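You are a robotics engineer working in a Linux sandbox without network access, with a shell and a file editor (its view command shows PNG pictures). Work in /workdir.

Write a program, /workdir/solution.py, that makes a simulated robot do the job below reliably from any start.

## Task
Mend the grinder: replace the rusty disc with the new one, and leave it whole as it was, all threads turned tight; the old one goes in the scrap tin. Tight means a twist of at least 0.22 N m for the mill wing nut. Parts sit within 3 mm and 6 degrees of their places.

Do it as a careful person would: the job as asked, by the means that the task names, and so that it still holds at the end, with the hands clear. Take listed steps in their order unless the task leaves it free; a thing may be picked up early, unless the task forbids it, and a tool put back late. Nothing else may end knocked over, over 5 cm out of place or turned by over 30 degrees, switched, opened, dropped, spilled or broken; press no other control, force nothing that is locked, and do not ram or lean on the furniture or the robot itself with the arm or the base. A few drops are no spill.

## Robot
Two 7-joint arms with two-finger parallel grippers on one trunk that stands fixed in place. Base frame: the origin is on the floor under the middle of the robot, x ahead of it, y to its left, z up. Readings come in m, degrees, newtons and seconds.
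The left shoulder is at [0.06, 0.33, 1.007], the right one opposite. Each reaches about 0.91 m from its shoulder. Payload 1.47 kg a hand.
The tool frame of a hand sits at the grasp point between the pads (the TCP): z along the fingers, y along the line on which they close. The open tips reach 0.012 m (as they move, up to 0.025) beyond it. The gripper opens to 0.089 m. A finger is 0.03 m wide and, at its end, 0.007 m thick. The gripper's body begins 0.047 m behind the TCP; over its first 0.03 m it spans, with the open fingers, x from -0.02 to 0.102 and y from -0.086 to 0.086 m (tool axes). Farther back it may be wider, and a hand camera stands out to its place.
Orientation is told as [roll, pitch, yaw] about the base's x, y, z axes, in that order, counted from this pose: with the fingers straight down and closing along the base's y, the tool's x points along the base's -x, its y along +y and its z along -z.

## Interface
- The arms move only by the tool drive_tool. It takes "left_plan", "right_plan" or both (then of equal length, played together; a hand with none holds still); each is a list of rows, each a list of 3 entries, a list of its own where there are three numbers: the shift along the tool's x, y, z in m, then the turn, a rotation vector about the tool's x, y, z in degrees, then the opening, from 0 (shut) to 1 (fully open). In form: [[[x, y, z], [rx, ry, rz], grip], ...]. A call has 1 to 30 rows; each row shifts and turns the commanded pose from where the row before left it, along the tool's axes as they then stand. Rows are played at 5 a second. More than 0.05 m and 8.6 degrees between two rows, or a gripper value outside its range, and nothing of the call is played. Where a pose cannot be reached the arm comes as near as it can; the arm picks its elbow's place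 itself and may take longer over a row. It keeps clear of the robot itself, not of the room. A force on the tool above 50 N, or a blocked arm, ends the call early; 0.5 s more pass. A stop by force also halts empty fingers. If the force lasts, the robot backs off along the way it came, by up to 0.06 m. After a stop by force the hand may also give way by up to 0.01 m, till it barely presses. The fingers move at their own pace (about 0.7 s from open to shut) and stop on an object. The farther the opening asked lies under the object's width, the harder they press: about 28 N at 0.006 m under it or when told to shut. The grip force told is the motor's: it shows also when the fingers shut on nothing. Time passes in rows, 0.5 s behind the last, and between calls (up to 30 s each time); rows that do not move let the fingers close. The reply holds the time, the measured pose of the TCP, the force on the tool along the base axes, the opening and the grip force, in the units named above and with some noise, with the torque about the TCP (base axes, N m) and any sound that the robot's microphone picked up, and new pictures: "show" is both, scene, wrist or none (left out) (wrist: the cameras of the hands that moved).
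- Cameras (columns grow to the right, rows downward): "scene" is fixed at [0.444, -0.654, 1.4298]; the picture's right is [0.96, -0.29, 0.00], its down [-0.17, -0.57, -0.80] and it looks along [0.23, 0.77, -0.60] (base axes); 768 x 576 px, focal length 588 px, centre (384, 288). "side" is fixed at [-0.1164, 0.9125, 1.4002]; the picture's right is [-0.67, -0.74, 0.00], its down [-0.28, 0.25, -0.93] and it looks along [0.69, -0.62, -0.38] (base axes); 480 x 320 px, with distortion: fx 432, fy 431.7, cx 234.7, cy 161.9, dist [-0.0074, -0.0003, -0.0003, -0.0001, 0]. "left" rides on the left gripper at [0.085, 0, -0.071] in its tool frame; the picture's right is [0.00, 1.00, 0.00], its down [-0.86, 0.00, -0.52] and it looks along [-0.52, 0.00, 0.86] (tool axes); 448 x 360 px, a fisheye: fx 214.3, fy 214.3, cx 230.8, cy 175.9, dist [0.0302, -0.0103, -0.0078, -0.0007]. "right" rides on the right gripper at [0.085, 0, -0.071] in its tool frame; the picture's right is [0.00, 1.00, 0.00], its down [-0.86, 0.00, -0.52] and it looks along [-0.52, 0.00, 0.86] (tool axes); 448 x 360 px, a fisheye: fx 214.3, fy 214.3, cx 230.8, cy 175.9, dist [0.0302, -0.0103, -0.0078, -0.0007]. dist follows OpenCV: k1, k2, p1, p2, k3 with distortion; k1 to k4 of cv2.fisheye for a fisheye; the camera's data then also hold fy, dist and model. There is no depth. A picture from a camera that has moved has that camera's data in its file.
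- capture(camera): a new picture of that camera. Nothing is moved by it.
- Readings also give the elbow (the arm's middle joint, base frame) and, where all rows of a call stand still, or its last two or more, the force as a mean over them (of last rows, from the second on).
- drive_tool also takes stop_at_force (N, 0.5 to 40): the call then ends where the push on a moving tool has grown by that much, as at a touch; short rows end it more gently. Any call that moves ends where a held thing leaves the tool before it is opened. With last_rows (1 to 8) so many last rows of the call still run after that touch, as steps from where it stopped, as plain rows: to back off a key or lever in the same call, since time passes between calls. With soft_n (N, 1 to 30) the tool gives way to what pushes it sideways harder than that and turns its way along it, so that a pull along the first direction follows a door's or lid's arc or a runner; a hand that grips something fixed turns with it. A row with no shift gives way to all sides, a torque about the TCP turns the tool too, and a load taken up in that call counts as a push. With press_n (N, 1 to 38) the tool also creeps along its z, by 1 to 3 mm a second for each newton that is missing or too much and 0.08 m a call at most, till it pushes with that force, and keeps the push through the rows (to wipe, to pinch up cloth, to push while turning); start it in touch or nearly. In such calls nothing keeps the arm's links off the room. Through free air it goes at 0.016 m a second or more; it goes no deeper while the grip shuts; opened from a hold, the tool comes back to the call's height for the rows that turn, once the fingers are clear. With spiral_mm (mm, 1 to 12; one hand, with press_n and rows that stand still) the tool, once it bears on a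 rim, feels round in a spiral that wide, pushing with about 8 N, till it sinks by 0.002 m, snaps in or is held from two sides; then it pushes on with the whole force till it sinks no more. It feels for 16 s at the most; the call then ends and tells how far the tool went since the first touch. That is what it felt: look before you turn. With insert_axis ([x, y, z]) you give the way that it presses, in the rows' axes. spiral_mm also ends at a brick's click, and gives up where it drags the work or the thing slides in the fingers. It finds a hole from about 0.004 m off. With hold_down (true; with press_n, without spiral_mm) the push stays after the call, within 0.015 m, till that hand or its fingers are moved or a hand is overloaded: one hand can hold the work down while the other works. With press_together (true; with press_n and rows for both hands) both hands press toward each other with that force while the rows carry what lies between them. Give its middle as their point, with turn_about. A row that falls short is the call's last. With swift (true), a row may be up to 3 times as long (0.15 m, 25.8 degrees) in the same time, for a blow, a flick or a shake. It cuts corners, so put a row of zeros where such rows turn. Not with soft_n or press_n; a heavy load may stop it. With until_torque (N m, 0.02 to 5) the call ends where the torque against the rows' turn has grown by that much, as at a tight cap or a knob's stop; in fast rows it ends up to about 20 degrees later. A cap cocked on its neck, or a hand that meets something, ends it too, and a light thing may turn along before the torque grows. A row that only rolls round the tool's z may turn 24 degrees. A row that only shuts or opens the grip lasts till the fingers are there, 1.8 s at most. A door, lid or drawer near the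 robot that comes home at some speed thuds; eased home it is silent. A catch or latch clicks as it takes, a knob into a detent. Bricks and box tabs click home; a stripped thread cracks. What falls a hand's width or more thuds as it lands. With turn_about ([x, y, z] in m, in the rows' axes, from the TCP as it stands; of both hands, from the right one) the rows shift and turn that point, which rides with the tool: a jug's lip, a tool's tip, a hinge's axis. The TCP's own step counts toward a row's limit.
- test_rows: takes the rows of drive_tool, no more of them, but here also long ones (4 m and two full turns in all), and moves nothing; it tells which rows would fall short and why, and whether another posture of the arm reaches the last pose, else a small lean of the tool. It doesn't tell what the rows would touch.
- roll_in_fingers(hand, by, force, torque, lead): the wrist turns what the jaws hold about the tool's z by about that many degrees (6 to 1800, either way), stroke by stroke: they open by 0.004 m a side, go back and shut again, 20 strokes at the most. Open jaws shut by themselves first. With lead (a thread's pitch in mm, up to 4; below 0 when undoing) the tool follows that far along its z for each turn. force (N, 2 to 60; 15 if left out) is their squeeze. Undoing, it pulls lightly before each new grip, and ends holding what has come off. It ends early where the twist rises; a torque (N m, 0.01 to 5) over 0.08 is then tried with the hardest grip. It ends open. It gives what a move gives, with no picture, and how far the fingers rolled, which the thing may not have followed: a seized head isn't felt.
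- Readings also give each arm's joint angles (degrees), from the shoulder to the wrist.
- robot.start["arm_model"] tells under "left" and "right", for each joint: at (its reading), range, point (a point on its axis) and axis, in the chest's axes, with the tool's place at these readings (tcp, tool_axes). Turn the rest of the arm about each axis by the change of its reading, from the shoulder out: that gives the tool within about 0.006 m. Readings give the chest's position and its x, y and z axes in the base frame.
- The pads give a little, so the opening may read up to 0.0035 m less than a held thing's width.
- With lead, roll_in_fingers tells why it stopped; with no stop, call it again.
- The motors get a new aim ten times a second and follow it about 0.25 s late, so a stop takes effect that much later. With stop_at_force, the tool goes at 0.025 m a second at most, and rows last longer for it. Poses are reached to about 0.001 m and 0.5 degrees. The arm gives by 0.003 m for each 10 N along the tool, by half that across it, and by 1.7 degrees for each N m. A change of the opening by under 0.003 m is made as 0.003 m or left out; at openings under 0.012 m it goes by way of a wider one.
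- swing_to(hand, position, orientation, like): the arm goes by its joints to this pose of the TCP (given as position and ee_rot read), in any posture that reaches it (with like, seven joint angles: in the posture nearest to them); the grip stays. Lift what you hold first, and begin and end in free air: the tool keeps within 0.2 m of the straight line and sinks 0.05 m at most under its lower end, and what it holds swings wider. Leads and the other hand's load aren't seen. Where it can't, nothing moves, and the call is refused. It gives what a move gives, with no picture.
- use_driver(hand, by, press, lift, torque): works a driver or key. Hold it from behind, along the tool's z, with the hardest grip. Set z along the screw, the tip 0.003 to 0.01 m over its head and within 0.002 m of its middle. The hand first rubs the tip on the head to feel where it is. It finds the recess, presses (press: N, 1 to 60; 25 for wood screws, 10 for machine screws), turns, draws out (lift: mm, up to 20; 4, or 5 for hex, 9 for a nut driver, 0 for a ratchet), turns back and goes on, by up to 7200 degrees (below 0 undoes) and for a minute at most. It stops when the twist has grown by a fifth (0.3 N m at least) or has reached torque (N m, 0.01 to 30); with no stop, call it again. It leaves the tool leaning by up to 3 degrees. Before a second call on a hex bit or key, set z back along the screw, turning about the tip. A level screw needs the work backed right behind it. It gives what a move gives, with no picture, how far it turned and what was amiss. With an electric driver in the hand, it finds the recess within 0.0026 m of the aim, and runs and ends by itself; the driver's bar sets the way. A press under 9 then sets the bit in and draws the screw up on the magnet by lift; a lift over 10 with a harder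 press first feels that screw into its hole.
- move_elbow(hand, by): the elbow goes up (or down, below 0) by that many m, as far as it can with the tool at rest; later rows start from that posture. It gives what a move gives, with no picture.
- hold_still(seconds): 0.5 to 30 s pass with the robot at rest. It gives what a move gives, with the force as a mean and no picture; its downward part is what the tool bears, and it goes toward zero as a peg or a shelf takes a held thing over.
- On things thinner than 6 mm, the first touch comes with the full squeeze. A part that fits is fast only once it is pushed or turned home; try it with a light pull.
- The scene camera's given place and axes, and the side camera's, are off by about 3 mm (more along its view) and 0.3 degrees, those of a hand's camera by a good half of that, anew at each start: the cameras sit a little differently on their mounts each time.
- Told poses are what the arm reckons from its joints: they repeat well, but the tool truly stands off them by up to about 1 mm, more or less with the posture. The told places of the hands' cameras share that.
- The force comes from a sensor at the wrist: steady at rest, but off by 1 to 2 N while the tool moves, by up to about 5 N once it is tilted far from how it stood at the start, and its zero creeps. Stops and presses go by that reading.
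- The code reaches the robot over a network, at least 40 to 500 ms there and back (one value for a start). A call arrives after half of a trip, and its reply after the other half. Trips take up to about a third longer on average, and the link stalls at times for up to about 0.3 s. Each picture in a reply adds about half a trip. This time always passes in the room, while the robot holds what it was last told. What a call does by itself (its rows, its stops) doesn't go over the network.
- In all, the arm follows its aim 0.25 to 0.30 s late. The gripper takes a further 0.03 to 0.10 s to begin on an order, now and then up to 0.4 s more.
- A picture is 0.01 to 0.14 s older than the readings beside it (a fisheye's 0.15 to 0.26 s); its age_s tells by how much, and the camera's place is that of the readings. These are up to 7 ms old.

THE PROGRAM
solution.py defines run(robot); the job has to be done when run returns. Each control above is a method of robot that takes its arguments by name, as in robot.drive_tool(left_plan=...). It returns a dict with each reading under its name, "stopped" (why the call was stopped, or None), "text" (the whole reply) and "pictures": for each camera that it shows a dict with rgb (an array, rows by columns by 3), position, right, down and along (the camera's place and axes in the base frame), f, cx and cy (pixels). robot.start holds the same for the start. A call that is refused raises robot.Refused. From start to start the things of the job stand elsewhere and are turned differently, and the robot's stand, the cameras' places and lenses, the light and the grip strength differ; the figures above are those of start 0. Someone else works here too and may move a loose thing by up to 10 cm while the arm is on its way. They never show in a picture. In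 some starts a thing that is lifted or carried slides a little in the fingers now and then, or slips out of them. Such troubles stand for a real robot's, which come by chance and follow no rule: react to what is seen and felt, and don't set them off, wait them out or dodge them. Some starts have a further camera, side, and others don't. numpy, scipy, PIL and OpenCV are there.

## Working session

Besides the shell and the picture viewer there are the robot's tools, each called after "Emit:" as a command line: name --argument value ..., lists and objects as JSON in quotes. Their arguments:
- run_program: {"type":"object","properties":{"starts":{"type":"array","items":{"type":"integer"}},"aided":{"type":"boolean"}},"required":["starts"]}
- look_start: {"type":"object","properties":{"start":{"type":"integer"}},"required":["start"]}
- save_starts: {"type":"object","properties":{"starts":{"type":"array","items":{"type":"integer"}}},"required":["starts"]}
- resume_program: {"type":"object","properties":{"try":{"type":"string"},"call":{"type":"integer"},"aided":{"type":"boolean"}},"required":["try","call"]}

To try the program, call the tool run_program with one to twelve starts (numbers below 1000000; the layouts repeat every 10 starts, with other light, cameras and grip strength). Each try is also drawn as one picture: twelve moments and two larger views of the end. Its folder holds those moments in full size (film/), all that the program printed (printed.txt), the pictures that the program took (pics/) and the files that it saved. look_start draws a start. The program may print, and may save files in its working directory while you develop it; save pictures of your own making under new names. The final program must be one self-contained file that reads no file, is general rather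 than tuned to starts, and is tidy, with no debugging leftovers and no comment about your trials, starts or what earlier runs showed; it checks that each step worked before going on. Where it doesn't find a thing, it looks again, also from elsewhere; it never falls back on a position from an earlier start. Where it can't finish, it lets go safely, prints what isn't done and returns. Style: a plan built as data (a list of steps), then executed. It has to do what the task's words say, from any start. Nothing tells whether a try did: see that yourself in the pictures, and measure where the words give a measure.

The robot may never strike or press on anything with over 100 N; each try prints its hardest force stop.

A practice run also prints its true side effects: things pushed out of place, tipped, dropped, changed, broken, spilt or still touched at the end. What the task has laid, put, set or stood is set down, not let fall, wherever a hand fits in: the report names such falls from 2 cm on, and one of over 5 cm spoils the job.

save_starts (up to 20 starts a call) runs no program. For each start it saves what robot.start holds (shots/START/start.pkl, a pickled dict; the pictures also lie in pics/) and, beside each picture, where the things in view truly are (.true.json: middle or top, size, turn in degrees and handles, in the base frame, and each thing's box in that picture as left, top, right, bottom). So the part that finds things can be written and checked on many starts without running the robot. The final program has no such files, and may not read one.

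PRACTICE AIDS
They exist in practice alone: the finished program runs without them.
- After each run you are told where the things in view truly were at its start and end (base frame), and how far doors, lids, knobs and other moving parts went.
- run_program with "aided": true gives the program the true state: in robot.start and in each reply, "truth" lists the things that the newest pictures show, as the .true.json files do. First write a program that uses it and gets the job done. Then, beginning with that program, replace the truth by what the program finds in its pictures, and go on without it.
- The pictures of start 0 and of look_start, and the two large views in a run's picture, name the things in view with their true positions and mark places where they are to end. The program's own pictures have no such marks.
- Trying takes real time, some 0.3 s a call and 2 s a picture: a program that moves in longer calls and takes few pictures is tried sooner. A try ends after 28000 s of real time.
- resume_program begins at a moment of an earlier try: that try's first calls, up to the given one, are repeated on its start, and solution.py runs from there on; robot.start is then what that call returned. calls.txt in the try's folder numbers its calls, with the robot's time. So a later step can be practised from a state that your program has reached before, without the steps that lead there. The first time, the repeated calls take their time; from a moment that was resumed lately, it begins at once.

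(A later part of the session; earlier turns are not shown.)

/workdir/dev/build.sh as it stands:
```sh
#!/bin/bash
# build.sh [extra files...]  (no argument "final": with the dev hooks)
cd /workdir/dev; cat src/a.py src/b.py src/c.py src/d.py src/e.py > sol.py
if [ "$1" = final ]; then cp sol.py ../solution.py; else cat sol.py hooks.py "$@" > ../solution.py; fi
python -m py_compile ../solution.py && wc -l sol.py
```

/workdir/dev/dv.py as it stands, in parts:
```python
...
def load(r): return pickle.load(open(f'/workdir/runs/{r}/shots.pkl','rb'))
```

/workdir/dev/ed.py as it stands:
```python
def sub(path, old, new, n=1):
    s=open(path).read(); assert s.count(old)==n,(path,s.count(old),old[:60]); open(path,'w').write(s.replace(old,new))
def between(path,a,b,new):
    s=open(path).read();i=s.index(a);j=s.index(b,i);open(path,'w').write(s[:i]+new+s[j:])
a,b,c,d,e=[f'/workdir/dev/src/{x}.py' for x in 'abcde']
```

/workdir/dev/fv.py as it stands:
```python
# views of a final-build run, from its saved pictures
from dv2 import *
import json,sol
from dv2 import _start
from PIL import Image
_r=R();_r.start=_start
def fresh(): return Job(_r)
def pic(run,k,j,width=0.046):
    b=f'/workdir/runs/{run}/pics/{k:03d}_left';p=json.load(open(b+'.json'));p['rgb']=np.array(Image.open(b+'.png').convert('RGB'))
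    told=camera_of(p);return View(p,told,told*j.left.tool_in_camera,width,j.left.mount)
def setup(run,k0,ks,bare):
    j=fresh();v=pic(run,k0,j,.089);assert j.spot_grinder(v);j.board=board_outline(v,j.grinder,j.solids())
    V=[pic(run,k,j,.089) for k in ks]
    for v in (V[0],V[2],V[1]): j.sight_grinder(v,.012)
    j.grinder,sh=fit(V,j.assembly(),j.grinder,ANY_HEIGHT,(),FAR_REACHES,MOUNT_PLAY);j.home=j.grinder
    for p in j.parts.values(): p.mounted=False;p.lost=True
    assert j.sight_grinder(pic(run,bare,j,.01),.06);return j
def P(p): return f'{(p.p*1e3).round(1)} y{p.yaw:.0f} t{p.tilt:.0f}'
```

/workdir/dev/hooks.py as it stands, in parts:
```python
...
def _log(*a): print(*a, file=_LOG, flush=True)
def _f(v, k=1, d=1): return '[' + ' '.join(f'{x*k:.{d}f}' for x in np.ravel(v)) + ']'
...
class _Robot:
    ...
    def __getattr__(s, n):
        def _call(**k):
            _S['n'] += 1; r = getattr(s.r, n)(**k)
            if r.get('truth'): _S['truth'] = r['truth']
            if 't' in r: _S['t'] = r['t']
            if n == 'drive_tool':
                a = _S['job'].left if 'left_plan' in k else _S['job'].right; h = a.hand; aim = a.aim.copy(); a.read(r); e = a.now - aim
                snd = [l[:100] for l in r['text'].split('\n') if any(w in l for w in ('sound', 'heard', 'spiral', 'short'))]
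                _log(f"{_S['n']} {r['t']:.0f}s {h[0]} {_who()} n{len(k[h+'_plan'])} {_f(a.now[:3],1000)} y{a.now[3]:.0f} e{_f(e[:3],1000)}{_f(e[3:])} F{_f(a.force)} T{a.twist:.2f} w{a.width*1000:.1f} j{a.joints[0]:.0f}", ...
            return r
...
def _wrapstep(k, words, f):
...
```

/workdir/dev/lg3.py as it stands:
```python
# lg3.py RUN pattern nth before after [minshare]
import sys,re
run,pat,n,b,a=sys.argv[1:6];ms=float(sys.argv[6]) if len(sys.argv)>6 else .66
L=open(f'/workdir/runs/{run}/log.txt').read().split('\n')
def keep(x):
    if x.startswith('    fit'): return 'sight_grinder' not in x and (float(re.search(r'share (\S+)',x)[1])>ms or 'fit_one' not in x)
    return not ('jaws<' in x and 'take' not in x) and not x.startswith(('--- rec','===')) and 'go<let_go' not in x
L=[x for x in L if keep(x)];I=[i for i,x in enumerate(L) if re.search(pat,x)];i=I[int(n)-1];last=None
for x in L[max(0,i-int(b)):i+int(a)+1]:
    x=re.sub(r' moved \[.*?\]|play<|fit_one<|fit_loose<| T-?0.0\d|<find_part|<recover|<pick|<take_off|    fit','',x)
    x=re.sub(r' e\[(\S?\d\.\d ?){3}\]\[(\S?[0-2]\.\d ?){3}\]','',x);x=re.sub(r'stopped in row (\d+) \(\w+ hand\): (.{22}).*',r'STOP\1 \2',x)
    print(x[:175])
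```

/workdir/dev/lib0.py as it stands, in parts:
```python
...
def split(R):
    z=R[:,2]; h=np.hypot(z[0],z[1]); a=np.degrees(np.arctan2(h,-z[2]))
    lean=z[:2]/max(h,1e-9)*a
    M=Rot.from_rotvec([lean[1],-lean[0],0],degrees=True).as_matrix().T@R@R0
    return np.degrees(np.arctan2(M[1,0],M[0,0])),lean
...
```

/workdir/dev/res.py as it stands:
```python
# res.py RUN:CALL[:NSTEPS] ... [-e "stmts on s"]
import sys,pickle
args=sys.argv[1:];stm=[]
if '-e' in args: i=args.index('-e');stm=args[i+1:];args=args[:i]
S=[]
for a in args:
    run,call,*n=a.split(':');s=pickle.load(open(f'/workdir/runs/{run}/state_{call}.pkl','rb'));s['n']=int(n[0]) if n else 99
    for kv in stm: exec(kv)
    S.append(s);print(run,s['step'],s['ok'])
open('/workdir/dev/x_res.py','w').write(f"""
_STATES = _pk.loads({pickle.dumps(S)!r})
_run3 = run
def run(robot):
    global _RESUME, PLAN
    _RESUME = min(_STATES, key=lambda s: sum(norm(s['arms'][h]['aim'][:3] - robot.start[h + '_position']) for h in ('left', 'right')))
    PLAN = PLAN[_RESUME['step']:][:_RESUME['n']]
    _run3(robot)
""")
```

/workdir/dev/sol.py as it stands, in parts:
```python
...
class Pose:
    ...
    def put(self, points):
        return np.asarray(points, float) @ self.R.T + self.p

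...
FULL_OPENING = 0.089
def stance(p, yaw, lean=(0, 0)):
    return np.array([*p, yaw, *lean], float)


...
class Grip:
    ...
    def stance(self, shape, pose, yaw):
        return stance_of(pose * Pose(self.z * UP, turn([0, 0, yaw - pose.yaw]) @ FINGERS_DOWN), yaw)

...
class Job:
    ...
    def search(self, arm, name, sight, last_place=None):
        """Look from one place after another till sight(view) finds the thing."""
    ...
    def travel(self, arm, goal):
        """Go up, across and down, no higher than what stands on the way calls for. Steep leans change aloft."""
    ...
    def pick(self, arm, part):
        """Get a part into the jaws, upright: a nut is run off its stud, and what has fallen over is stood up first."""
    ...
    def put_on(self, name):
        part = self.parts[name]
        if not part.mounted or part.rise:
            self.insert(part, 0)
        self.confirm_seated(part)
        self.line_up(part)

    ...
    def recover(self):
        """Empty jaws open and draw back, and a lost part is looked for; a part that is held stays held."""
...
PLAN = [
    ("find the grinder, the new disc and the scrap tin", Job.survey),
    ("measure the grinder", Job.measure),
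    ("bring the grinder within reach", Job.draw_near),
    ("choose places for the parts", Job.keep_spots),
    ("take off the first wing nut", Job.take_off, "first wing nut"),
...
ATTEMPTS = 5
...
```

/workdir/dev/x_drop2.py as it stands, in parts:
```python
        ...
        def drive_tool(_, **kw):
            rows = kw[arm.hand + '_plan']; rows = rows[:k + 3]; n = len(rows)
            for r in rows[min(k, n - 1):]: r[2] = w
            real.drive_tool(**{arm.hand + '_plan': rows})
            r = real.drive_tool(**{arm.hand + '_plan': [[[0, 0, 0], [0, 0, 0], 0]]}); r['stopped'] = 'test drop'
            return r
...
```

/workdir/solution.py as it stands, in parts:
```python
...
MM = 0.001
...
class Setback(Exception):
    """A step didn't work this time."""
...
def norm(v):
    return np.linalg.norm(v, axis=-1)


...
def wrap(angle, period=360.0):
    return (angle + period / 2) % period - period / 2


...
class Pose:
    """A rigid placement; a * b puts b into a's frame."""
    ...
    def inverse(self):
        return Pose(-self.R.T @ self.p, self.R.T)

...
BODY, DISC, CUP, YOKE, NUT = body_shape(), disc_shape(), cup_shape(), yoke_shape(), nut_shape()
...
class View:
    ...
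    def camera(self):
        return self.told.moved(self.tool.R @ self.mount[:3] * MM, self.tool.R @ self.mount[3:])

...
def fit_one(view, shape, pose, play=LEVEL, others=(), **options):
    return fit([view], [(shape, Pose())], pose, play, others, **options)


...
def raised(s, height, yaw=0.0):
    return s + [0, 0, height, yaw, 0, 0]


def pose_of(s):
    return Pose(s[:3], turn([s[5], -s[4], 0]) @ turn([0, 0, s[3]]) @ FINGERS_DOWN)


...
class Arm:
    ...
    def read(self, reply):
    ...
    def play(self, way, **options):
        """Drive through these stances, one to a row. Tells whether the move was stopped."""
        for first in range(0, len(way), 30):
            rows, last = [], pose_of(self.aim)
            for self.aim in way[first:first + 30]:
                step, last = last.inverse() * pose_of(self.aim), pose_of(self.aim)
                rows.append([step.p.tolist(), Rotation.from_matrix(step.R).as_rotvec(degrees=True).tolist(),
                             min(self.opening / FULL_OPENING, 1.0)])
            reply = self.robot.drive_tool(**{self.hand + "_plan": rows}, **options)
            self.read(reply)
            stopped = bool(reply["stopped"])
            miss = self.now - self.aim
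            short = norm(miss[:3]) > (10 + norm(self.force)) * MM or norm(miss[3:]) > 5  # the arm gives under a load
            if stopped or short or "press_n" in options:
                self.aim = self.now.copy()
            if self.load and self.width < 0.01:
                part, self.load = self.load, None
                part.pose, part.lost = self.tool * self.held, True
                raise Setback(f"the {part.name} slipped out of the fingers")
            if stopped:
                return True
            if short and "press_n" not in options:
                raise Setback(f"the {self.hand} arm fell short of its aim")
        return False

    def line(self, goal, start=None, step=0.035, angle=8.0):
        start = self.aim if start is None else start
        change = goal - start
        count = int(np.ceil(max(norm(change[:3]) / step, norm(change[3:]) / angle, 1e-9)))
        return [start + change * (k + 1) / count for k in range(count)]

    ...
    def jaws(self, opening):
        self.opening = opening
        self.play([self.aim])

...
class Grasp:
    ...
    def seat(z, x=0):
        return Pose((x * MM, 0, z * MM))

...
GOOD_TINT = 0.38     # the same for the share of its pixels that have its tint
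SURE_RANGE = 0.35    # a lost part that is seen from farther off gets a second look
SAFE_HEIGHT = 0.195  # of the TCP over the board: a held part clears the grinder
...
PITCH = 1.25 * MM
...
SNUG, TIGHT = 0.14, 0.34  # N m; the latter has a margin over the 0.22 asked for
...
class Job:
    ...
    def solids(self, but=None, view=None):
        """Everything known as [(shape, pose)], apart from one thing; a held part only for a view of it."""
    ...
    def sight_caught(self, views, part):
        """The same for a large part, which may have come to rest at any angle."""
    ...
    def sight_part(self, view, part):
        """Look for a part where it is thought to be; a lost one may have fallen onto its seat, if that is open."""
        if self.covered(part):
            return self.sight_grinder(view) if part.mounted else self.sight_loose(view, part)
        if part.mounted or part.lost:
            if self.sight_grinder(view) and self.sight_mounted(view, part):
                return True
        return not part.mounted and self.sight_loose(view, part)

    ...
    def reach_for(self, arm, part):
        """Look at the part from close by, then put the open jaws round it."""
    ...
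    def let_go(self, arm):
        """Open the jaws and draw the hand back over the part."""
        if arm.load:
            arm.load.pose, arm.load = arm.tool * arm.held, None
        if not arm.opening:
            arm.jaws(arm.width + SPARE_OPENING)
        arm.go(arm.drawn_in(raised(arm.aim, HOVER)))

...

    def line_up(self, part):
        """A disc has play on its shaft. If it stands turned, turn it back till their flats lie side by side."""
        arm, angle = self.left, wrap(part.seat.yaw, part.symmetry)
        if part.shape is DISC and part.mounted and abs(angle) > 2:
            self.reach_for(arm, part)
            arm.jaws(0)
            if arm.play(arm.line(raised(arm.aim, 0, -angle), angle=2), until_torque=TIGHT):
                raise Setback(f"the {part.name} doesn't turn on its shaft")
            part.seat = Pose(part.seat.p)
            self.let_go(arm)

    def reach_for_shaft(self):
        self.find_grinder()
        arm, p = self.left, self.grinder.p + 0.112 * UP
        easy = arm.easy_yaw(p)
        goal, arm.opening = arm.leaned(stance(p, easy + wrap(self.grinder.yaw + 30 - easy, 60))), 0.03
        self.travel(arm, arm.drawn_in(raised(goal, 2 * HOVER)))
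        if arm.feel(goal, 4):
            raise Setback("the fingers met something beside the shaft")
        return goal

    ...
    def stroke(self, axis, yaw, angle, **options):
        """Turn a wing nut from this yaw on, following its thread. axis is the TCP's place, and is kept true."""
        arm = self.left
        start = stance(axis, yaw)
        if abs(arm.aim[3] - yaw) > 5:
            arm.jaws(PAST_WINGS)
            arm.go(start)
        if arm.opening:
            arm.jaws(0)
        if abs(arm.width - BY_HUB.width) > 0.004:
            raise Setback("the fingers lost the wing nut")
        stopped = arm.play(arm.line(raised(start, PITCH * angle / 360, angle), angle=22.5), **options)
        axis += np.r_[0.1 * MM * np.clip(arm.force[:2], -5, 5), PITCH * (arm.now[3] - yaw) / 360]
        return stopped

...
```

```bash
cd /workdir/dev; cat > p21.py <<'EOF'
from ed import *
sub(e, '''        if part.mounted or part.lost:
            if self.sight_grinder''', '''        if part.mounted or (part.lost and norm(self.grinder.p - view.camera.p) < SURE_RANGE):
            if self.sight_grinder''')
sub(e, "SURE_RANGE = 0.35    # a lost part that is seen from farther off gets a second look",
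       "SURE_RANGE = 0.35    # a view from farther off is not enough to tell how a lost part lies")
between(e, "    def line_up(self, part):", "    def reach_for_shaft", '''    def line_up(self, part):
        """A disc has play on its shaft. If it stands turned, turn it back till their flats lie side by side."""
        arm = self.left
        if part.shape is DISC and part.mounted and abs(wrap(part.seat.yaw, part.symmetry)) > 2:
            self.reach_for(arm, part)
            if not part.mounted:
                raise Setback(f"the {part.name} isn't on its shaft")
            arm.jaws(0)
            goal = raised(arm.aim, 0, -wrap(part.seat.yaw, part.symmetry))
            if arm.play(arm.line(goal, angle=2), until_torque=TIGHT):
                raise Setback(f"the {part.name} doesn't turn on its shaft")
            part.seat = Pose(part.seat.p)
            self.let_go(arm)

''')
sub(e, "        stopped = arm.play(arm.line(raised(start, PITCH * angle / 360, angle), angle=22.5), **options)\n",
       "        stopped = arm.play(arm.line(raised(start, PITCH * angle / 360, angle), step=0.9 * MM, angle=22.5), **options)\n")
sub(d, '''            for self.aim in way[first:first + 30]:
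                step, last = last.inverse() * pose_of(self.aim), pose_of(self.aim)
''', '''            for aim in way[first:first + 30]:
                step, last = last.inverse() * pose_of(aim), pose_of(aim)
''')
sub(d, '''            self.read(reply)
            stopped = bool(reply["stopped"])
''', '''            self.read(reply)
            self.aim, stopped = aim, bool(reply["stopped"])
''')
EOF
python p21.py; sed -i "s/aim = a.aim.copy(); a.read(r); e = a.now - aim/aim = _sys._getframe(1).f_locals.get('aim', a.aim); a.read(r); e = a.now - aim/" hooks.py; ./build.sh final; awk 'length>120' ../solution.py | wc -l; cat > t54.py <<'EOF'
from fv import *
import time
run='051_start157';j=fresh();p,Rr,m,j.board=pickle.load(open('t53.pkl','rb'));j.grinder=Pose(p,Rr);j.left.mount[:]=m
for p in j.parts.values(): p.mounted=False;p.lost=True
d=j.parts['new disc'];seat=j.grinder*d.seat
for ks,c in (((247,249,251),261),((265,267,269),278),((283,285,287),528),((303,305,308),536)):
    t=time.time();d.lost=True;ok=j.sight_caught([pic(run,k,j,.01 if k<260 else .046) for k in ks],d)
    print(ks,ok,P(seat.inverse()*d.pose) if ok else '',round(time.time()-t),end=' ')
    if ok: print([round(fit_one(pic(run,k,j),DISC,d.pose,(1,1,1,1,1,1),j.solids(d))[1],2) for k in (261,528,536)],flush=True)
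    else: print()
EOF
python t54.py
```

```text
1753 sol.py
0
(247, 249, 251) True [ 0.2 -0.1 20.5] y-180 t26 16 [0.78, 0.71, 0.74]
(265, 267, 269) True [ 0.2  0.  20.7] y179 t26 17 [0.78, 0.72, 0.74]
(283, 285, 287) True [ 0.  -0.2 20.9] y-62 t26 18 [0.78, 0.72, 0.74]
(303, 305, 308) True [ 0.2  0.1 20.7] y-118 t26 15 [0.77, 0.71, 0.73]
```

```bash
cd /workdir/dev; cat > x_top2.py <<'EOF'

def _tr(job, tag):
    job.left.robot.capture(camera='scene')
    _log(tag, round(_S['t']), [(_f(job.grinder.inverse().put(t['centre']), 1000, 0), round(wrap(t['yaw'] - job.grinder.yaw, 60)), t.get('tilt')) for t in _S['truth'] if t['name'] == 'new disc'])
def _t(job):
    arm, part, rng = job.left, job.parts['new disc'], np.random.default_rng(3)
    for i in range(8):
        job.pick(arm, part)
        a = rng.uniform(0, 6.28); r = rng.uniform(0.5, 5); h = rng.uniform(0.150, 0.195); dy = rng.uniform(-30, 30) * (i % 2)
        p = job.grinder.p + MM * np.array([r * np.cos(a), r * np.sin(a), 0])
        job.travel(arm, stance(np.r_[p[:2], job.level + h], job.grinder.yaw % 360 - 90 + dy))
        arm.robot.drive_tool(left_plan=[[[0, 0, 0], [0, 0, 0], (arm.width + .012) / FULL_OPENING]] * 3)
        with suppress(Setback): arm.jaws(0)
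        _tr(job, f'DROP r{r:.1f} h{h:.3f} dy{dy:.0f}')
        for attempt in range(4):
            try:
                job.recover(); job.put_on('new disc'); break
            except Setback as e: _log('!!!', e)
        else: raise Setback('stuck')
        _tr(job, 'DONE')
PLAN[9] = ('t', _wrapstep(9, 't', _t)); ATTEMPTS = 1
EOF
python res.py 050_start130:24:1 && ./build.sh x_top2.py x_res.py
python - <<'EOF'
import re,glob
for r in sorted(glob.glob('/workdir/runs/033_*/log.txt'))[:4]:
    L=open(r).read().split('\n');cur=[]
    for x in L:
        if 'stroke<tighten' in x and 'jaws' not in x and 'go<' not in x or 'twist_at_rest' in x:
            cur.append(re.search(r' y(-?\d+) ',x)[1]+':'+re.search(r' T(\S+)',x)[1])
        elif x.startswith('===') and cur: print(r[18:26],' '.join(cur));cur=[]
EOF
```

```text
050_start130 9 True
1753 sol.py
start130 282:0.25 279:0.32 276:0.35 276:0.20 276:0.19 273:0.42 273:0.27 273:0.23 270:0.53 270:0.23 270:0.15 267:0.45 267:0.42 267:0.42
start130 275:0.00 272:-0.04 270:0.12 267:0.49 267:0.36 267:0.31
start132 192:0.01 189:-0.02 186:-0.01 184:0.29 181:0.58 181:0.39 181:0.28
start132 189:-0.03 187:-0.02 183:-0.03 181:0.36 181:0.25 181:0.18 179:0.60 178:0.43 178:0.31
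start133 261:0.01 257:-0.02 254:0.05 252:0.47 252:0.45 252:0.21
start133 266:0.03 263:0.02 260:-0.01 257:0.05 255:0.45 255:0.31 255:0.31 252:0.58 252:0.58 252:0.47
```

Emit:
resume_program --try "050_start130" --call 391 --aided true

```text
start 130: the program ran to its end; ended at 747 s after 3 calls; force stops 1, the hardest at 64 N; side effects: mill yoke on the floor; picture: runs/053_start130/film.png
truly, at the start (base frame, m): spare corn grinder middle [0.694, 0.257, 0.801], turned -51.0 degrees; fixed grinding ring middle [0.708, 0.268, 0.804], turned -51.0 degrees; new disc middle [0.628, 0.059, 0.74], turned 76.0 degrees; brass thrust cup middle [0.708, 0.268, 0.838], turned -51.0 degrees; red mill yoke middle [0.708, 0.268, 0.865], turned -51.0 degrees; mill wing nut middle [0.667, 0.319, 0.867], turned -51.0 degrees; mill wing nut middle [0.749, 0.216, 0.867], turned -51.0 degrees; rusty disc middle [0.708, 0.268, 0.819], turned -51.0 degrees; scrap tin top [0.72, -0.203, 0.734], turned -92.0 degrees
truly, at the end (base frame, m): spare corn grinder middle [0.631, 0.298, 0.801], turned -35.0 degrees; fixed grinding ring middle [0.642, 0.312, 0.804], turned -35.0 degrees; new disc middle [0.628, 0.059, 0.74], turned 76.0 degrees; brass thrust cup middle [0.689, 0.551, 0.738], turned -28.0 degrees; red mill yoke middle [0.391, 0.306, 0.012], turned 166.0 degrees; mill wing nut middle [0.708, 0.438, 0.741], turned 10.0 degrees; mill wing nut middle [0.729, 0.499, 0.741], turned 44.0 degrees; rusty disc middle [0.641, 0.312, 0.819], turned -51.0 degrees; scrap tin top [0.72, -0.203, 0.734], turned -92.0 degrees
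t: the left arm fell short of its aim
Not done: t
```

```bash
cd /workdir/dev; grep "^DROP\|^DONE\|^!!!\|line_up<[a-z_]* n\|Traceback" ../runs/053_start130/log.txt | grep -v "jaws\|let_go\|reach_for" | cut -c1-140
```

```text
!!! Setback the left arm fell short of its aim
```

```bash
cd /workdir/dev; cut -c1-200 ../runs/053_start130/log.txt | head -8; grep -n "^2[2-6] " ../runs/050_start130/log.txt | cut -c1-120; cat >> x_top2.py <<'EOF'
PLAN = PLAN[:10]; ATTEMPTS = 2
EOF
./build.sh x_top2.py
```

```text
=== t (t=0, call 0)
1 743s l play<go<travel n8 [629.1 65.5 969.0] y170 e[-0.2 5.4 169.1][1.1 0.4 0.2] F[-0.5 0.1 0.2] T-0.01 w46.0 j26 
!!! Setback the left arm fell short of its aim
2 744s l play<go<let_go n2 [628.9 65.5 1001.7] y170 e[-0.2 0.0 0.7][0.0 0.1 -0.0] F[-0.2 0.1 0.1] T0.00 w46.0 j26 
3 747s l play<go<travel n15 [380.9 380.2 1060.2] y170 e[0.9 0.2 0.2][-0.0 0.1 -0.1] F[0.0 0.1 0.1] T0.00 w46.0 j10 
mount [ 0.06  2.49  0.45 -0.03 -0.09 -0.04] real 7 sim 747.4
29:22 739s l play<jaws<let_go n1 [610.2 -87.2 767.8] y143 e[0.0 -0.1 0.3][0.0 0.0 0.0] F[-0.5 0.1 0.1] T0.00 w45.6 j45 
30:23 740s l play<go<let_go n2 [610.5 -87.0 799.9] y143 e[0.3 0.1 0.4][0.0 0.0 0.0] F[-0.3 0.4 0.5] T-0.01 w45.6 j45 
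31:24 LOOK 3 set_down<take_off_old_disc<run
34:25 743s l play<go<travel n8 [628.3 60.9 799.9] y169 e[-1.0 0.8 0.0][-0.1 0.1 -0.0] F[-0.2 0.2 0.0] T-0.01 w45.6 j40 
35:26 LOOK 4 reach_for<pick<insert
1753 sol.py
```

Emit:
run_program --starts '[157,151]' --aided true

```text
start 157: the program ran to its end; ended at 555 s after 270 calls; force stops 0; side effects: none; picture: runs/054_start157/film.png
truly, at the start (base frame, m): spare corn grinder middle [0.728, 0.316, 0.801], turned -113.0 degrees; fixed grinding ring middle [0.744, 0.31, 0.804], turned -113.0 degrees; new disc middle [0.612, -0.011, 0.74], turned 27.0 degrees; brass thrust cup middle [0.744, 0.31, 0.838], turned -113.0 degrees; red mill yoke middle [0.744, 0.31, 0.865], turned -113.0 degrees; mill wing nut middle [0.77, 0.37, 0.867], turned -113.0 degrees; mill wing nut middle [0.717, 0.249, 0.867], turned -113.0 degrees; rusty disc middle [0.744, 0.31, 0.819], turned -113.0 degrees; scrap tin top [0.767, -0.143, 0.734], turned -85.0 degrees
truly, at the end (base frame, m): spare corn grinder middle [0.706, 0.315, 0.801], turned -113.0 degrees; fixed grinding ring middle [0.722, 0.308, 0.804], turned -108.0 degrees; new disc middle [0.727, 0.312, 0.841], turned -18.0 degrees; brass thrust cup middle [0.734, 0.458, 0.738], turned -3.0 degrees; red mill yoke middle [0.702, 0.519, 0.747], turned -164.0 degrees; mill wing nut middle [0.643, 0.568, 0.741], turned 83.0 degrees; mill wing nut middle [0.672, 0.439, 0.741], turned 101.0 degrees; rusty disc middle [0.632, 0.099, 0.74], turned -112.0 degrees; scrap tin top [0.767, -0.143, 0.734], turned -85.0 degrees
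t: stuck
t: the left arm fell short of its aim
Not done: t

start 151: the program ran to its end; ended at 1412 s after 569 calls; force stops 0; side effects: none; picture: runs/054_start151/film.png
truly, at the start (base frame, m): spare corn grinder middle [0.711, 0.262, 0.801], turned -85.0 degrees; fixed grinding ring middle [0.728, 0.264, 0.804], turned -85.0 degrees; new disc middle [0.671, 0.034, 0.74], turned -174.0 degrees; brass thrust cup middle [0.728, 0.264, 0.838], turned -85.0 degrees; red mill yoke middle [0.728, 0.264, 0.865], turned -85.0 degrees; mill wing nut middle [0.722, 0.329, 0.867], turned -85.0 degrees; mill wing nut middle [0.734, 0.198, 0.867], turned -85.0 degrees; rusty disc middle [0.728, 0.264, 0.819], turned -85.0 degrees; scrap tin top [0.682, -0.128, 0.734], turned 149.0 degrees; scrap tin middle [0.682, -0.128, 0.741], turned 149.0 degrees
truly, at the end (base frame, m): spare corn grinder middle [0.71, 0.262, 0.801], turned -85.0 degrees; fixed grinding ring middle [0.728, 0.264, 0.804], turned -85.0 degrees; new disc middle [0.728, 0.263, 0.819], turned -145.0 degrees; brass thrust cup middle [0.749, 0.413, 0.738], turned 22.0 degrees; red mill yoke middle [0.678, 0.462, 0.747], turned 12.0 degrees; mill wing nut middle [0.679, 0.533, 0.741], turned 49.0 degrees; mill wing nut middle [0.619, 0.523, 0.741], turned -101.0 degrees; rusty disc middle [0.619, 0.123, 0.74], turned -111.0 degrees; scrap tin top [0.682, -0.128, 0.734], turned 149.0 degrees; mill board middle [0.708, 0.155, 0.725], turned -87.0 degrees; corn mill leaflet middle [1.06, 0.188, 0.853], turned -84.0 degrees; scrap tin middle [0.682, -0.128, 0.741], turned 149.0 degrees
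The grinder is mended and the rusty disc lies in the scrap tin.
```

```bash
cd /workdir/dev; for r in ../runs/054_*; do echo $r; grep "^DROP\|^DONE\|^!!!\|line_up<[a-z_]* n\|Traceback" $r/log.txt | grep -v "jaws\|let_go\|reach_for" | cut -c1-120; done
```

```text
../runs/054_start151
DROP r1.6 h0.186 dy0 369 [('[-2 -1 88]', 5, 0)]
208 382s l play<line_up<put_on n3 [728.7 263.1 847.0] y184 e[-0.0 0.6 -0.2][0.0 0.1 0.1] F[-1.2 0.3 1.1] T0.00 w28.1 j12
DONE 385 [('[-2 -1 88]', 0, 0)]
DROP r2.4 h0.172 dy-20 398 [('[-1 7 110]', -17, 33)]
DONE 560 [('[-1 -1 88]', 1, 0)]
DROP r1.0 h0.168 dy0 573 [('[-2 -1 88]', 1, 0)]
DONE 577 [('[-1 -2 88]', 1, 0)]
DROP r3.1 h0.183 dy27 592 [('[-2 -10 110]', 29, 32)]
DONE 737 [('[-0 -0 88]', 0, 0)]
DROP r3.4 h0.181 dy-0 749 [('[-6 -1 109]', -2, 28)]
DONE 881 [('[-0 -0 88]', 1, 0)]
DROP r4.9 h0.163 dy-11 894 [('[1 9 111]', -15, 33)]
DONE 1051 [('[-0 -1 88]', 0, 0)]
DROP r3.1 h0.171 dy0 1064 [('[5 4 111]', 8, 33)]
DONE 1228 [('[-0 0 88]', 0, 0)]
DROP r3.7 h0.167 dy-25 1242 [('[0 7 110]', -22, 33)]
DONE 1412 [('[-0 -1 88]', 1, 0)]
../runs/054_start157
DROP r1.6 h0.186 dy0 402 [('[0 -0 88]', 4, 0)]
216 418s l play<line_up<put_on n3 [722.0 308.5 845.5] y157 e[0.1 0.2 -1.2][0.2 -0.1 -0.1] F[0.9 -0.2 -2.1] T0.01 w27.9 j
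DONE 420 [('[-1 -0 88]', 0, 0)]
DROP r2.4 h0.172 dy-20 436 [('[-6 3 110]', -25, 32)]
!!! the left arm fell short of its aim
!!! the left arm fell short of its aim
!!! the left arm fell short of its aim
!!! the left arm fell short of its aim
!!! Setback stuck
!!! Setback the left arm fell short of its aim
```

```bash
cd /workdir/dev; python lg3.py 054_start157 "!!! the left arm" 1 8 12 0.7 | cut -c1-260; grep "out of reach" ../runs/054_start157/log.txt | head -3 | cut -c1-400; grep "sight_caught" ../runs/054_start157/log.txt | sort -k12 | awk '{print}' | grep -E "share 0\.[7-9]" | head -3 | cut -c1-170
```

```text
 sight_caught D [722.6 308.9 832.4] y161.8 t31.4 share 0.84 ERR [-0.2 0.4 0.4] y-0.2 t32
 sight_caught D [722.6 308.9 832.5] y162.7 t31.4 share 0.85 ERR [-0.2 0.4 0.4] y0.7 t32
 sight_caught D [722.6 308.9 832.5] y-157.9 t31.4 share 0.72 ERR [-0.1 0.4 0.5] y-19.9 t32
 sight_caught D [722.6 308.9 832.4] y-132.8 t31.4 share 0.84 ERR [-0.2 0.4 0.4] y5.2 t32
250 529s l go<travel n10 [698.7 321.9 896.7] y257 F[-0.3 0.7 0.0] w45.9 j25  lean[-12 39] J[25 65 -32 39 -8 97 83]
251 LOOK 35 reach_for<insert
 sight_loose<sight_part D [722.5 309.5 832.2] y-131.4 t31.5 share 1.00 ERR [-0.2 1.0 0.2] y6.6 t32
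252 530s l go<reach_for n3 [706.3 321.3 895.7] y257 e[-31.2 0.2 6.1][0.1 0.2 0.0] F[-0.6 0.3 0.1] w45.9 j21  left hand out of reach, approached as far as the arm can: row 1 (r
!!! the left arm fell short of its aim
254 534s l go<travel n3 [698.2 321.9 896.4] y257 F[-0.1 0.6 -0.1] w45.9 j26  lean[-12 39] J[26 66 -36 40 -5 97 82]
255 LOOK 36 reach_for<insert
 sight_loose<sight_part D [722.5 309.1 832.3] y-131.4 t31.5 share 0.99 ERR [-0.2 0.5 0.2] y6.6 t32
256 536s l go<reach_for n3 [705.2 321.8 894.8] y257 e[-32.3 0.7 5.2][-0.1 -0.1 0.0] F[-0.2 0.6 -0.2] w45.9 j21  left hand out of reach, approached as far as the arm can: row 1
!!! the left arm fell short of its aim
258 539s l go<travel n3 [698.1 321.6 896.5] y257 F[-0.5 0.4 -0.1] w45.9 j27  lean[-12 39] J[27 66 -38 40 -4 97 81]
259 LOOK 37 reach_for<insert
 sight_loose<sight_part D [722.5 309.3 832.2] y-131.4 t31.6 share 1.00 ERR [-0.3 0.8 0.1] y6.6 t32
260 541s l go<reach_for n3 [704.9 322.1 894.6] y257 e[-32.6 1.0 5.0][-0.1 -0.2 0.0] F[-0.1 0.6 -0.4] w45.9 j21  left hand out of reach, approached as far as the arm can: row 1
!!! the left arm fell short of its aim
262 544s l go<travel n3 [698.8 322.0 896.5] y257 F[-0.3 0.5 -0.1] w45.9 j26  lean[-12 39] J[26 66 -37 39 -4 97 81]
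263 LOOK 38 reach_for<insert
252 530s l play<go<reach_for n3 [706.3 321.3 895.7] y257 e[-31.2 0.2 6.1][0.1 0.2 0.0] F[-0.6 0.3 0.1] T-0.04 w45.9 j21  left hand out of reach, approached as far as the arm can: row 1 (row 1: the arm is stretched; short  lean[-12 39] J[21 72 -32 25 -7 104 82]
256 536s l play<go<reach_for n3 [705.2 321.8 894.8] y257 e[-32.3 0.7 5.2][-0.1 -0.1 0.0] F[-0.2 0.6 -0.2] T0.00 w45.9 j21  left hand out of reach, approached as far as the arm can: row 1 (row 1: the arm is stretched; short  lean[-12 39] J[21 72 -36 25 -4 103 81]
260 541s l play<go<reach_for n3 [704.9 322.1 894.6] y257 e[-32.6 1.0 5.0][-0.1 -0.2 0.0] F[-0.1 0.6 -0.4] T0.01 w45.9 j21  left hand out of reach, approached as far as the arm can: row 1 (row 1: the arm is stretched; short  lean[-13 39] J[21 73 -36 24 -3 104 81]
    fit sight_caught<find_part<recover D [722.6 308.9 832.5] y162.4 t31.4 share 0.84 moved [-0.3 2.8 -0.6] ERR [-0.2 0.4 0.4] y0.4 t32
    fit sight_caught<find_part<recover D [722.6 308.9 832.6] y-162.2 t31.5 share 0.72 moved [-0.8 -0.8 -3.4] ERR [-0.1 0.3 0.6] y-24.2 t32
    fit sight_caught<find_part<recover D [722.6 308.9 832.5] y48.3 t31.4 share 0.85 moved [-1.2 -0.8 0.7] ERR [-0.2 0.4 0.4] y6.3 t32
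```

```bash
cd /workdir/dev; ls; wc -l src/*.py src_v9/*.py; cat build.sh; diff <(cat src_v9/{a,b,c,d,e}.py) <(cat src/{a,b,c,d,e}.py)
```

```text
build.sh
cam.py
dims.json
dv.py
dv2.py
e1.py
e2.py
e3.py
e4.py
e5.py
e6.py
e7.py
e8.py
ed.py
ends.py
f.sh
f2.py
fv.py
hooks.py
last.sh
lg.sh
lg2.sh
lg3.py
lib0.py
m.png
m2.png
mont.py
o0.txt
o1.txt
p1.py
p10.py
p11.py
p12.py
p13.py
p14.py
p15.py
p16.py
p17.py
p18.py
p19.py
p2.py
p20.py
p21.py
p3.py
p4.py
p5.py
p6.py
p7.py
p8.py
p9.py
res.py
sheet.py
sheet0.png
sheet1.png
sol.py
src
src_v1
src_v2
src_v3
src_v4
src_v5
src_v5b
src_v6
src_v6b
src_v7
src_v8
src_v9
t1.py
t10.py
t11.py
t12.py
t13.py
t14.py
t15.py
t16.py
t17.py
t18.py
t19.py
t2.py
t20.py
t21.py
t22.py
t23.py
t24.py
t25.py
t26.py
t27.py
t28.py
t3.py
t30.py
t31.pkl
t31.py
t32.py
t33.py
t34.py
t35.py
t36.py
t37.py
t38.py
t39.py
t4.py
t40.py
t41.py
t42.py
t43.py
t44.py
t5.py
t50.py
t51.py
t52.py
t53.pkl
t53.py
t54.py
t6.py
t7.py
t8.py
t9.py
tune.py
v1.py
v2.py
v3.py
v4.py
v5.py
v6.py
vis.py
x_drop.py
x_drop2.py
x_e1.py
x_flip.py
x_flip2.py
x_perch.py
x_res.py
x_shaft.py
x_top.py
x_top2.py
z.png
    80 src/a.py
   184 src/b.py
   262 src/c.py
   146 src/d.py
  1081 src/e.py
    80 src_v9/a.py
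   184 src_v9/b.py
   262 src_v9/c.py
   146 src_v9/d.py
  1078 src_v9/e.py
  3503 total
#!/bin/bash
# build.sh [extra files...]  (no argument "final": with the dev hooks)
cd /workdir/dev; cat src/a.py src/b.py src/c.py src/d.py src/e.py > sol.py
if [ "$1" = final ]; then cp sol.py ../solution.py; else cat sol.py hooks.py "$@" > ../solution.py; fi
python -m py_compile ../solution.py && wc -l sol.py
614,615c614,615
<             for self.aim in way[first:first + 30]:
<                 step, last = last.inverse() * pose_of(self.aim), pose_of(self.aim)
---
>             for aim in way[first:first + 30]:
>                 step, last = last.inverse() * pose_of(aim), pose_of(aim)
620c620
<             stopped = bool(reply["stopped"])
---
>             self.aim, stopped = aim, bool(reply["stopped"])
806c806
< SURE_RANGE = 0.35    # a lost part that is seen from farther off gets a second look
---
> SURE_RANGE = 0.35    # a view from farther off is not enough to tell how a lost part lies
1017c1017
<         if part.mounted or part.lost:
---
>         if part.mounted or (part.lost and norm(self.grinder.p - view.camera.p) < SURE_RANGE):
1400,1401c1400,1401
<         arm, angle = self.left, wrap(part.seat.yaw, part.symmetry)
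<         if part.shape is DISC and part.mounted and abs(angle) > 2:
---
>         arm = self.left
>         if part.shape is DISC and part.mounted and abs(wrap(part.seat.yaw, part.symmetry)) > 2:
1402a1403,1404
>             if not part.mounted:
>                 raise Setback(f"the {part.name} isn't on its shaft")
1404c1406,1407
<             if arm.play(arm.line(raised(arm.aim, 0, -angle), angle=2), until_torque=TIGHT):
---
>             goal = raised(arm.aim, 0, -wrap(part.seat.yaw, part.symmetry))
>             if arm.play(arm.line(goal, angle=2), until_torque=TIGHT):
1483c1486
<         stopped = arm.play(arm.line(raised(start, PITCH * angle / 360, angle), angle=22.5), **options)
---
>         stopped = arm.play(arm.line(raised(start, PITCH * angle / 360, angle), step=0.9 * MM, angle=22.5), **options)
```

```bash
cd /workdir/dev; grep -n "def \|^class " src/*.py | head -200
```

```text
src/a.py:20:class Setback(Exception):
src/a.py:26:def turn(rotvec):
src/a.py:30:def norm(v):
src/a.py:34:def unit(v):
src/a.py:38:def bearing(v):
src/a.py:42:def wrap(angle, period=360.0):
src/a.py:46:def grid(radius, step):
src/a.py:53:class Pose:
src/a.py:56:    def __init__(self, p=(0, 0, 0), R=None, yaw=0.0):
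src/a.py:60:    def __mul__(self, other):
src/a.py:63:    def inverse(self):
src/a.py:66:    def put(self, points):
src/a.py:69:    def moved(self, shift=(0, 0, 0), rotvec=(0, 0, 0)):
src/a.py:73:    def yaw(self):
src/a.py:77:    def tilt(self):
src/b.py:3:def circle(r, z, x=0.0, n=32):
src/b.py:8:def hexagon(flats, z):
src/b.py:12:def rounded(a, b, r, z):
src/b.py:17:def box(x0, x1, y0, y1, z0, z1):
src/b.py:21:def along(a, b, spacing):
src/b.py:26:class Shape:
src/b.py:29:    def __init__(self, spacing=1.5):
src/b.py:35:    def edge(self, a, b, normal1, normal2, crease):
src/b.py:40:    def solid(self, low, high, show=""):
src/b.py:61:    def hole(self, outline, face=UP):
src/b.py:67:    def hides(self, points, eye):
src/b.py:77:    def bounds(self, pose):
src/b.py:81:    def resting(self, R):
src/b.py:86:    def gap(self, points):
src/b.py:96:def body_shape():
src/b.py:114:def disc_shape():
src/b.py:120:def cup_shape():
src/b.py:125:def yoke_shape():
src/b.py:134:def nut_shape(hub="Ts", wings="tbs", one_face=False):
src/b.py:146:def lying(shape, tilt=0, roll=0, pitch=0):
src/b.py:150:def tip_length(width):
src/b.py:155:def corner_dip(lean):
src/b.py:161:def hand_shape(width, whole=False):
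src/c.py:8:def by_material(tint):
src/c.py:13:class View:
src/c.py:16:    def __init__(self, picture, told, tool, width, mount):
src/c.py:30:    def camera(self):
src/c.py:33:    def bend(self, angle):
src/c.py:36:    def project(self, points):
src/c.py:42:    def on_level(self, pixels, z):
src/c.py:51:    def inside(self, pixels):
src/c.py:55:    def sample(image, pixels):
src/c.py:58:    def covered_by(self, solids):
src/c.py:66:    def free_of(self, solids):
src/c.py:71:    def tinted(self, shape, pose, material):
src/c.py:77:    def plain(self, material):
src/c.py:84:    def smooth(self, points, solids):
src/c.py:92:    def patches(self, material, z, others=(), thin=3, bridge=3):
src/c.py:108:    def in_sight(self, points, solids):
src/c.py:116:    def edges(self, shape, pose, others=()):
src/c.py:127:    def nearest_edge(self, pixels, normals, reach):
src/c.py:141:    def match(self, shape, poses, shifts, others=()):
src/c.py:168:def fit(views, shapes, pose, play=LEVEL, others=(), reaches=(4, 3, 2, 2), mount_play=RIGID, axes=np.eye(3)):
src/c.py:178:    def place(x):
src/c.py:182:    def misfit(x):
src/c.py:212:def fit_one(view, shape, pose, play=LEVEL, others=(), **options):
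src/c.py:216:def fit_outline(views, shape, material, start):
src/c.py:244:def turned(pose, angles):
src/c.py:248:def board_outline(view, grinder, others):
src/d.py:8:def stance(p, yaw, lean=(0, 0)):
src/d.py:12:def raised(s, height, yaw=0.0):
src/d.py:16:def pose_of(s):
src/d.py:20:def stance_of(pose, near_yaw):
src/d.py:27:def camera_of(picture):
src/d.py:31:class Arm:
src/d.py:34:    def __init__(self, robot, hand):
src/d.py:44:    def read(self, reply):
src/d.py:45:        def reading(name):
src/d.py:56:    def look(self):
src/d.py:61:    def outward(self, p):
src/d.py:64:    def easy_yaw(self, p):
src/d.py:68:    def spare_reach(self, s):
src/d.py:75:    def leaned(self, s, direction=None):
src/d.py:80:    def drawn_in(self, s):
src/d.py:84:    def play(self, way, **options):
src/d.py:109:    def line(self, goal, start=None, step=0.035, angle=8.0):
src/d.py:115:    def go(self, *goals):
src/d.py:127:    def feel(self, goal, force, step=0.004):
src/d.py:131:    def jaws(self, opening):
src/d.py:135:    def unwind(self):
src/d.py:142:    def twist_at_rest(self):
src/e.py:6:class Grip:
src/e.py:13:    def __init__(self, yaws, z, width, leans=range(-28, 29, 7), shifts=()):
src/e.py:17:    def stance(self, shape, pose, yaw):
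src/e.py:20:    def beside(self, s):
src/e.py:25:class SideGrip(Grip):
src/e.py:28:    def __init__(self, yaws, z, width, ahead=0.0, lean=0):
src/e.py:32:    def stance(self, shape, pose, yaw):
src/e.py:38:class RimGrip(Grip):
src/e.py:42:    def stance(self, shape, pose, yaw):
src/e.py:46:class UnderGrip(Grip):
src/e.py:49:    def stance(self, shape, pose, yaw):
src/e.py:53:def side_grips(z, width, height):
src/e.py:72:class Part:
src/e.py:86:    def fallen(self):
src/e.py:90:    def upside_down(self):
src/e.py:95:    def grips(self):
src/e.py:102:class Grasp:
src/e.py:110:    def cramped(self):
src/e.py:114:def make_parts():
src/e.py:115:    def seat(z, x=0):
src/e.py:150:class Job:
src/e.py:151:    def __init__(self, robot):
src/e.py:163:    def level(self):
src/e.py:166:    def place_of(self, part):
src/e.py:169:    def assembly(self):
src/e.py:172:    def covered(self, part):
src/e.py:177:    def loose_parts(self):
src/e.py:180:    def solids(self, but=None, view=None):
src/e.py:190:    def obstacles(self, but):
src/e.py:195:    def on_board(self, p):
src/e.py:199:    def in_tin(self, p, margin=0.0):
src/e.py:202:    def on_top(self, p):
src/e.py:206:    def perches(self):
src/e.py:212:    def floors(self, p):
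src/e.py:220:    def other(self, arm):
src/e.py:225:    def spot_grinder(self, view):
src/e.py:238:    def sight_grinder(self, view, radius=0.006):
src/e.py:248:    def sight_mounted(self, view, part):
src/e.py:267:    def fit_loose(self, view, part, seed, others):
src/e.py:295:    def sight_loose(self, view, part):
src/e.py:316:    def sight_perched(self, views, part):
src/e.py:329:    def sight_caught(self, views, part):
src/e.py:341:    def sight_part(self, view, part):
src/e.py:350:    def sight_tin(self, view):
src/e.py:361:    def sight_held(self, arm, view):
src/e.py:370:        def measure(across, down):
src/e.py:385:    def over(self, arm, place, yaw=0):
src/e.py:390:    def search(self, arm, name, sight, last_place=None):
src/e.py:399:    def look_round(self):
src/e.py:408:    def find_grinder(self):
src/e.py:415:    def find_part(self, part):
src/e.py:417:        def sight(view):
src/e.py:446:    def rest(self, arm):
src/e.py:451:    def travel(self, arm, goal):
src/e.py:461:        def way_up(s):
src/e.py:467:    def clearance(self, hand, s, points):
src/e.py:475:    def grasps(self, arm, part):
src/e.py:492:    def grasp_for(self, arm, part, planned=None):
src/e.py:509:    def landing(self, arm, part):
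src/e.py:517:        def best_hold(pose):
src/e.py:532:    def free_spot(self, arm, part, wish):
src/e.py:554:    def carrying_to(self, arm, pose, near_yaw):
src/e.py:562:    def reach_for(self, arm, part):
src/e.py:590:    def take(self, arm, part, grasp):
src/e.py:608:    def pick(self, arm, part):
src/e.py:625:    def let_go(self, arm):
src/e.py:633:    def set_down(self, arm, wish):
src/e.py:649:    def bring_to(self, arm, part):
src/e.py:658:    def turn_over(self, part):
src/e.py:680:    def insert(self, part, depth):
src/e.py:688:        def over_seat(height):
src/e.py:694:        def rise():
src/e.py:720:    def confirm_seated(self, part):
src/e.py:726:    def line_up(self, part):
src/e.py:740:    def reach_for_shaft(self):
src/e.py:750:    def slide_grinder(self, shift, angle=0.0):
src/e.py:765:    def make_room(self, arm, part, grasp):
src/e.py:767:        def in_the_way(solids):
src/e.py:781:    def slide_away_from(self, part):
src/e.py:786:        def gaps(shift):
src/e.py:790:        def distance(shift):
src/e.py:803:    def stroke(self, axis, yaw, angle, **options):
src/e.py:818:    def lifts_off(self):
src/e.py:829:    def unscrew(self, nut, grasp):
src/e.py:849:    def tighten(self, axis):
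src/e.py:862:    def survey(self):
src/e.py:863:        def sight(view):
src/e.py:878:    def measure(self):
src/e.py:897:    def draw_near(self):
src/e.py:908:    def parking(self):
src/e.py:911:    def keep_spots(self):
src/e.py:919:    def take_off(self, name):
src/e.py:927:    def take_off_old_disc(self):
src/e.py:937:    def put_on(self, name):
src/e.py:944:    def screw_on(self, name):
src/e.py:964:    def put_back(self):
src/e.py:972:    def over_tin(self, arm):
src/e.py:976:    def arm_for_tin(self):
src/e.py:980:    def scrap(self):
src/e.py:1013:    def stand_clear(self):
src/e.py:1019:    def recover(self):
src/e.py:1032:    def give_up(self):
src/e.py:1066:def run(robot):
```

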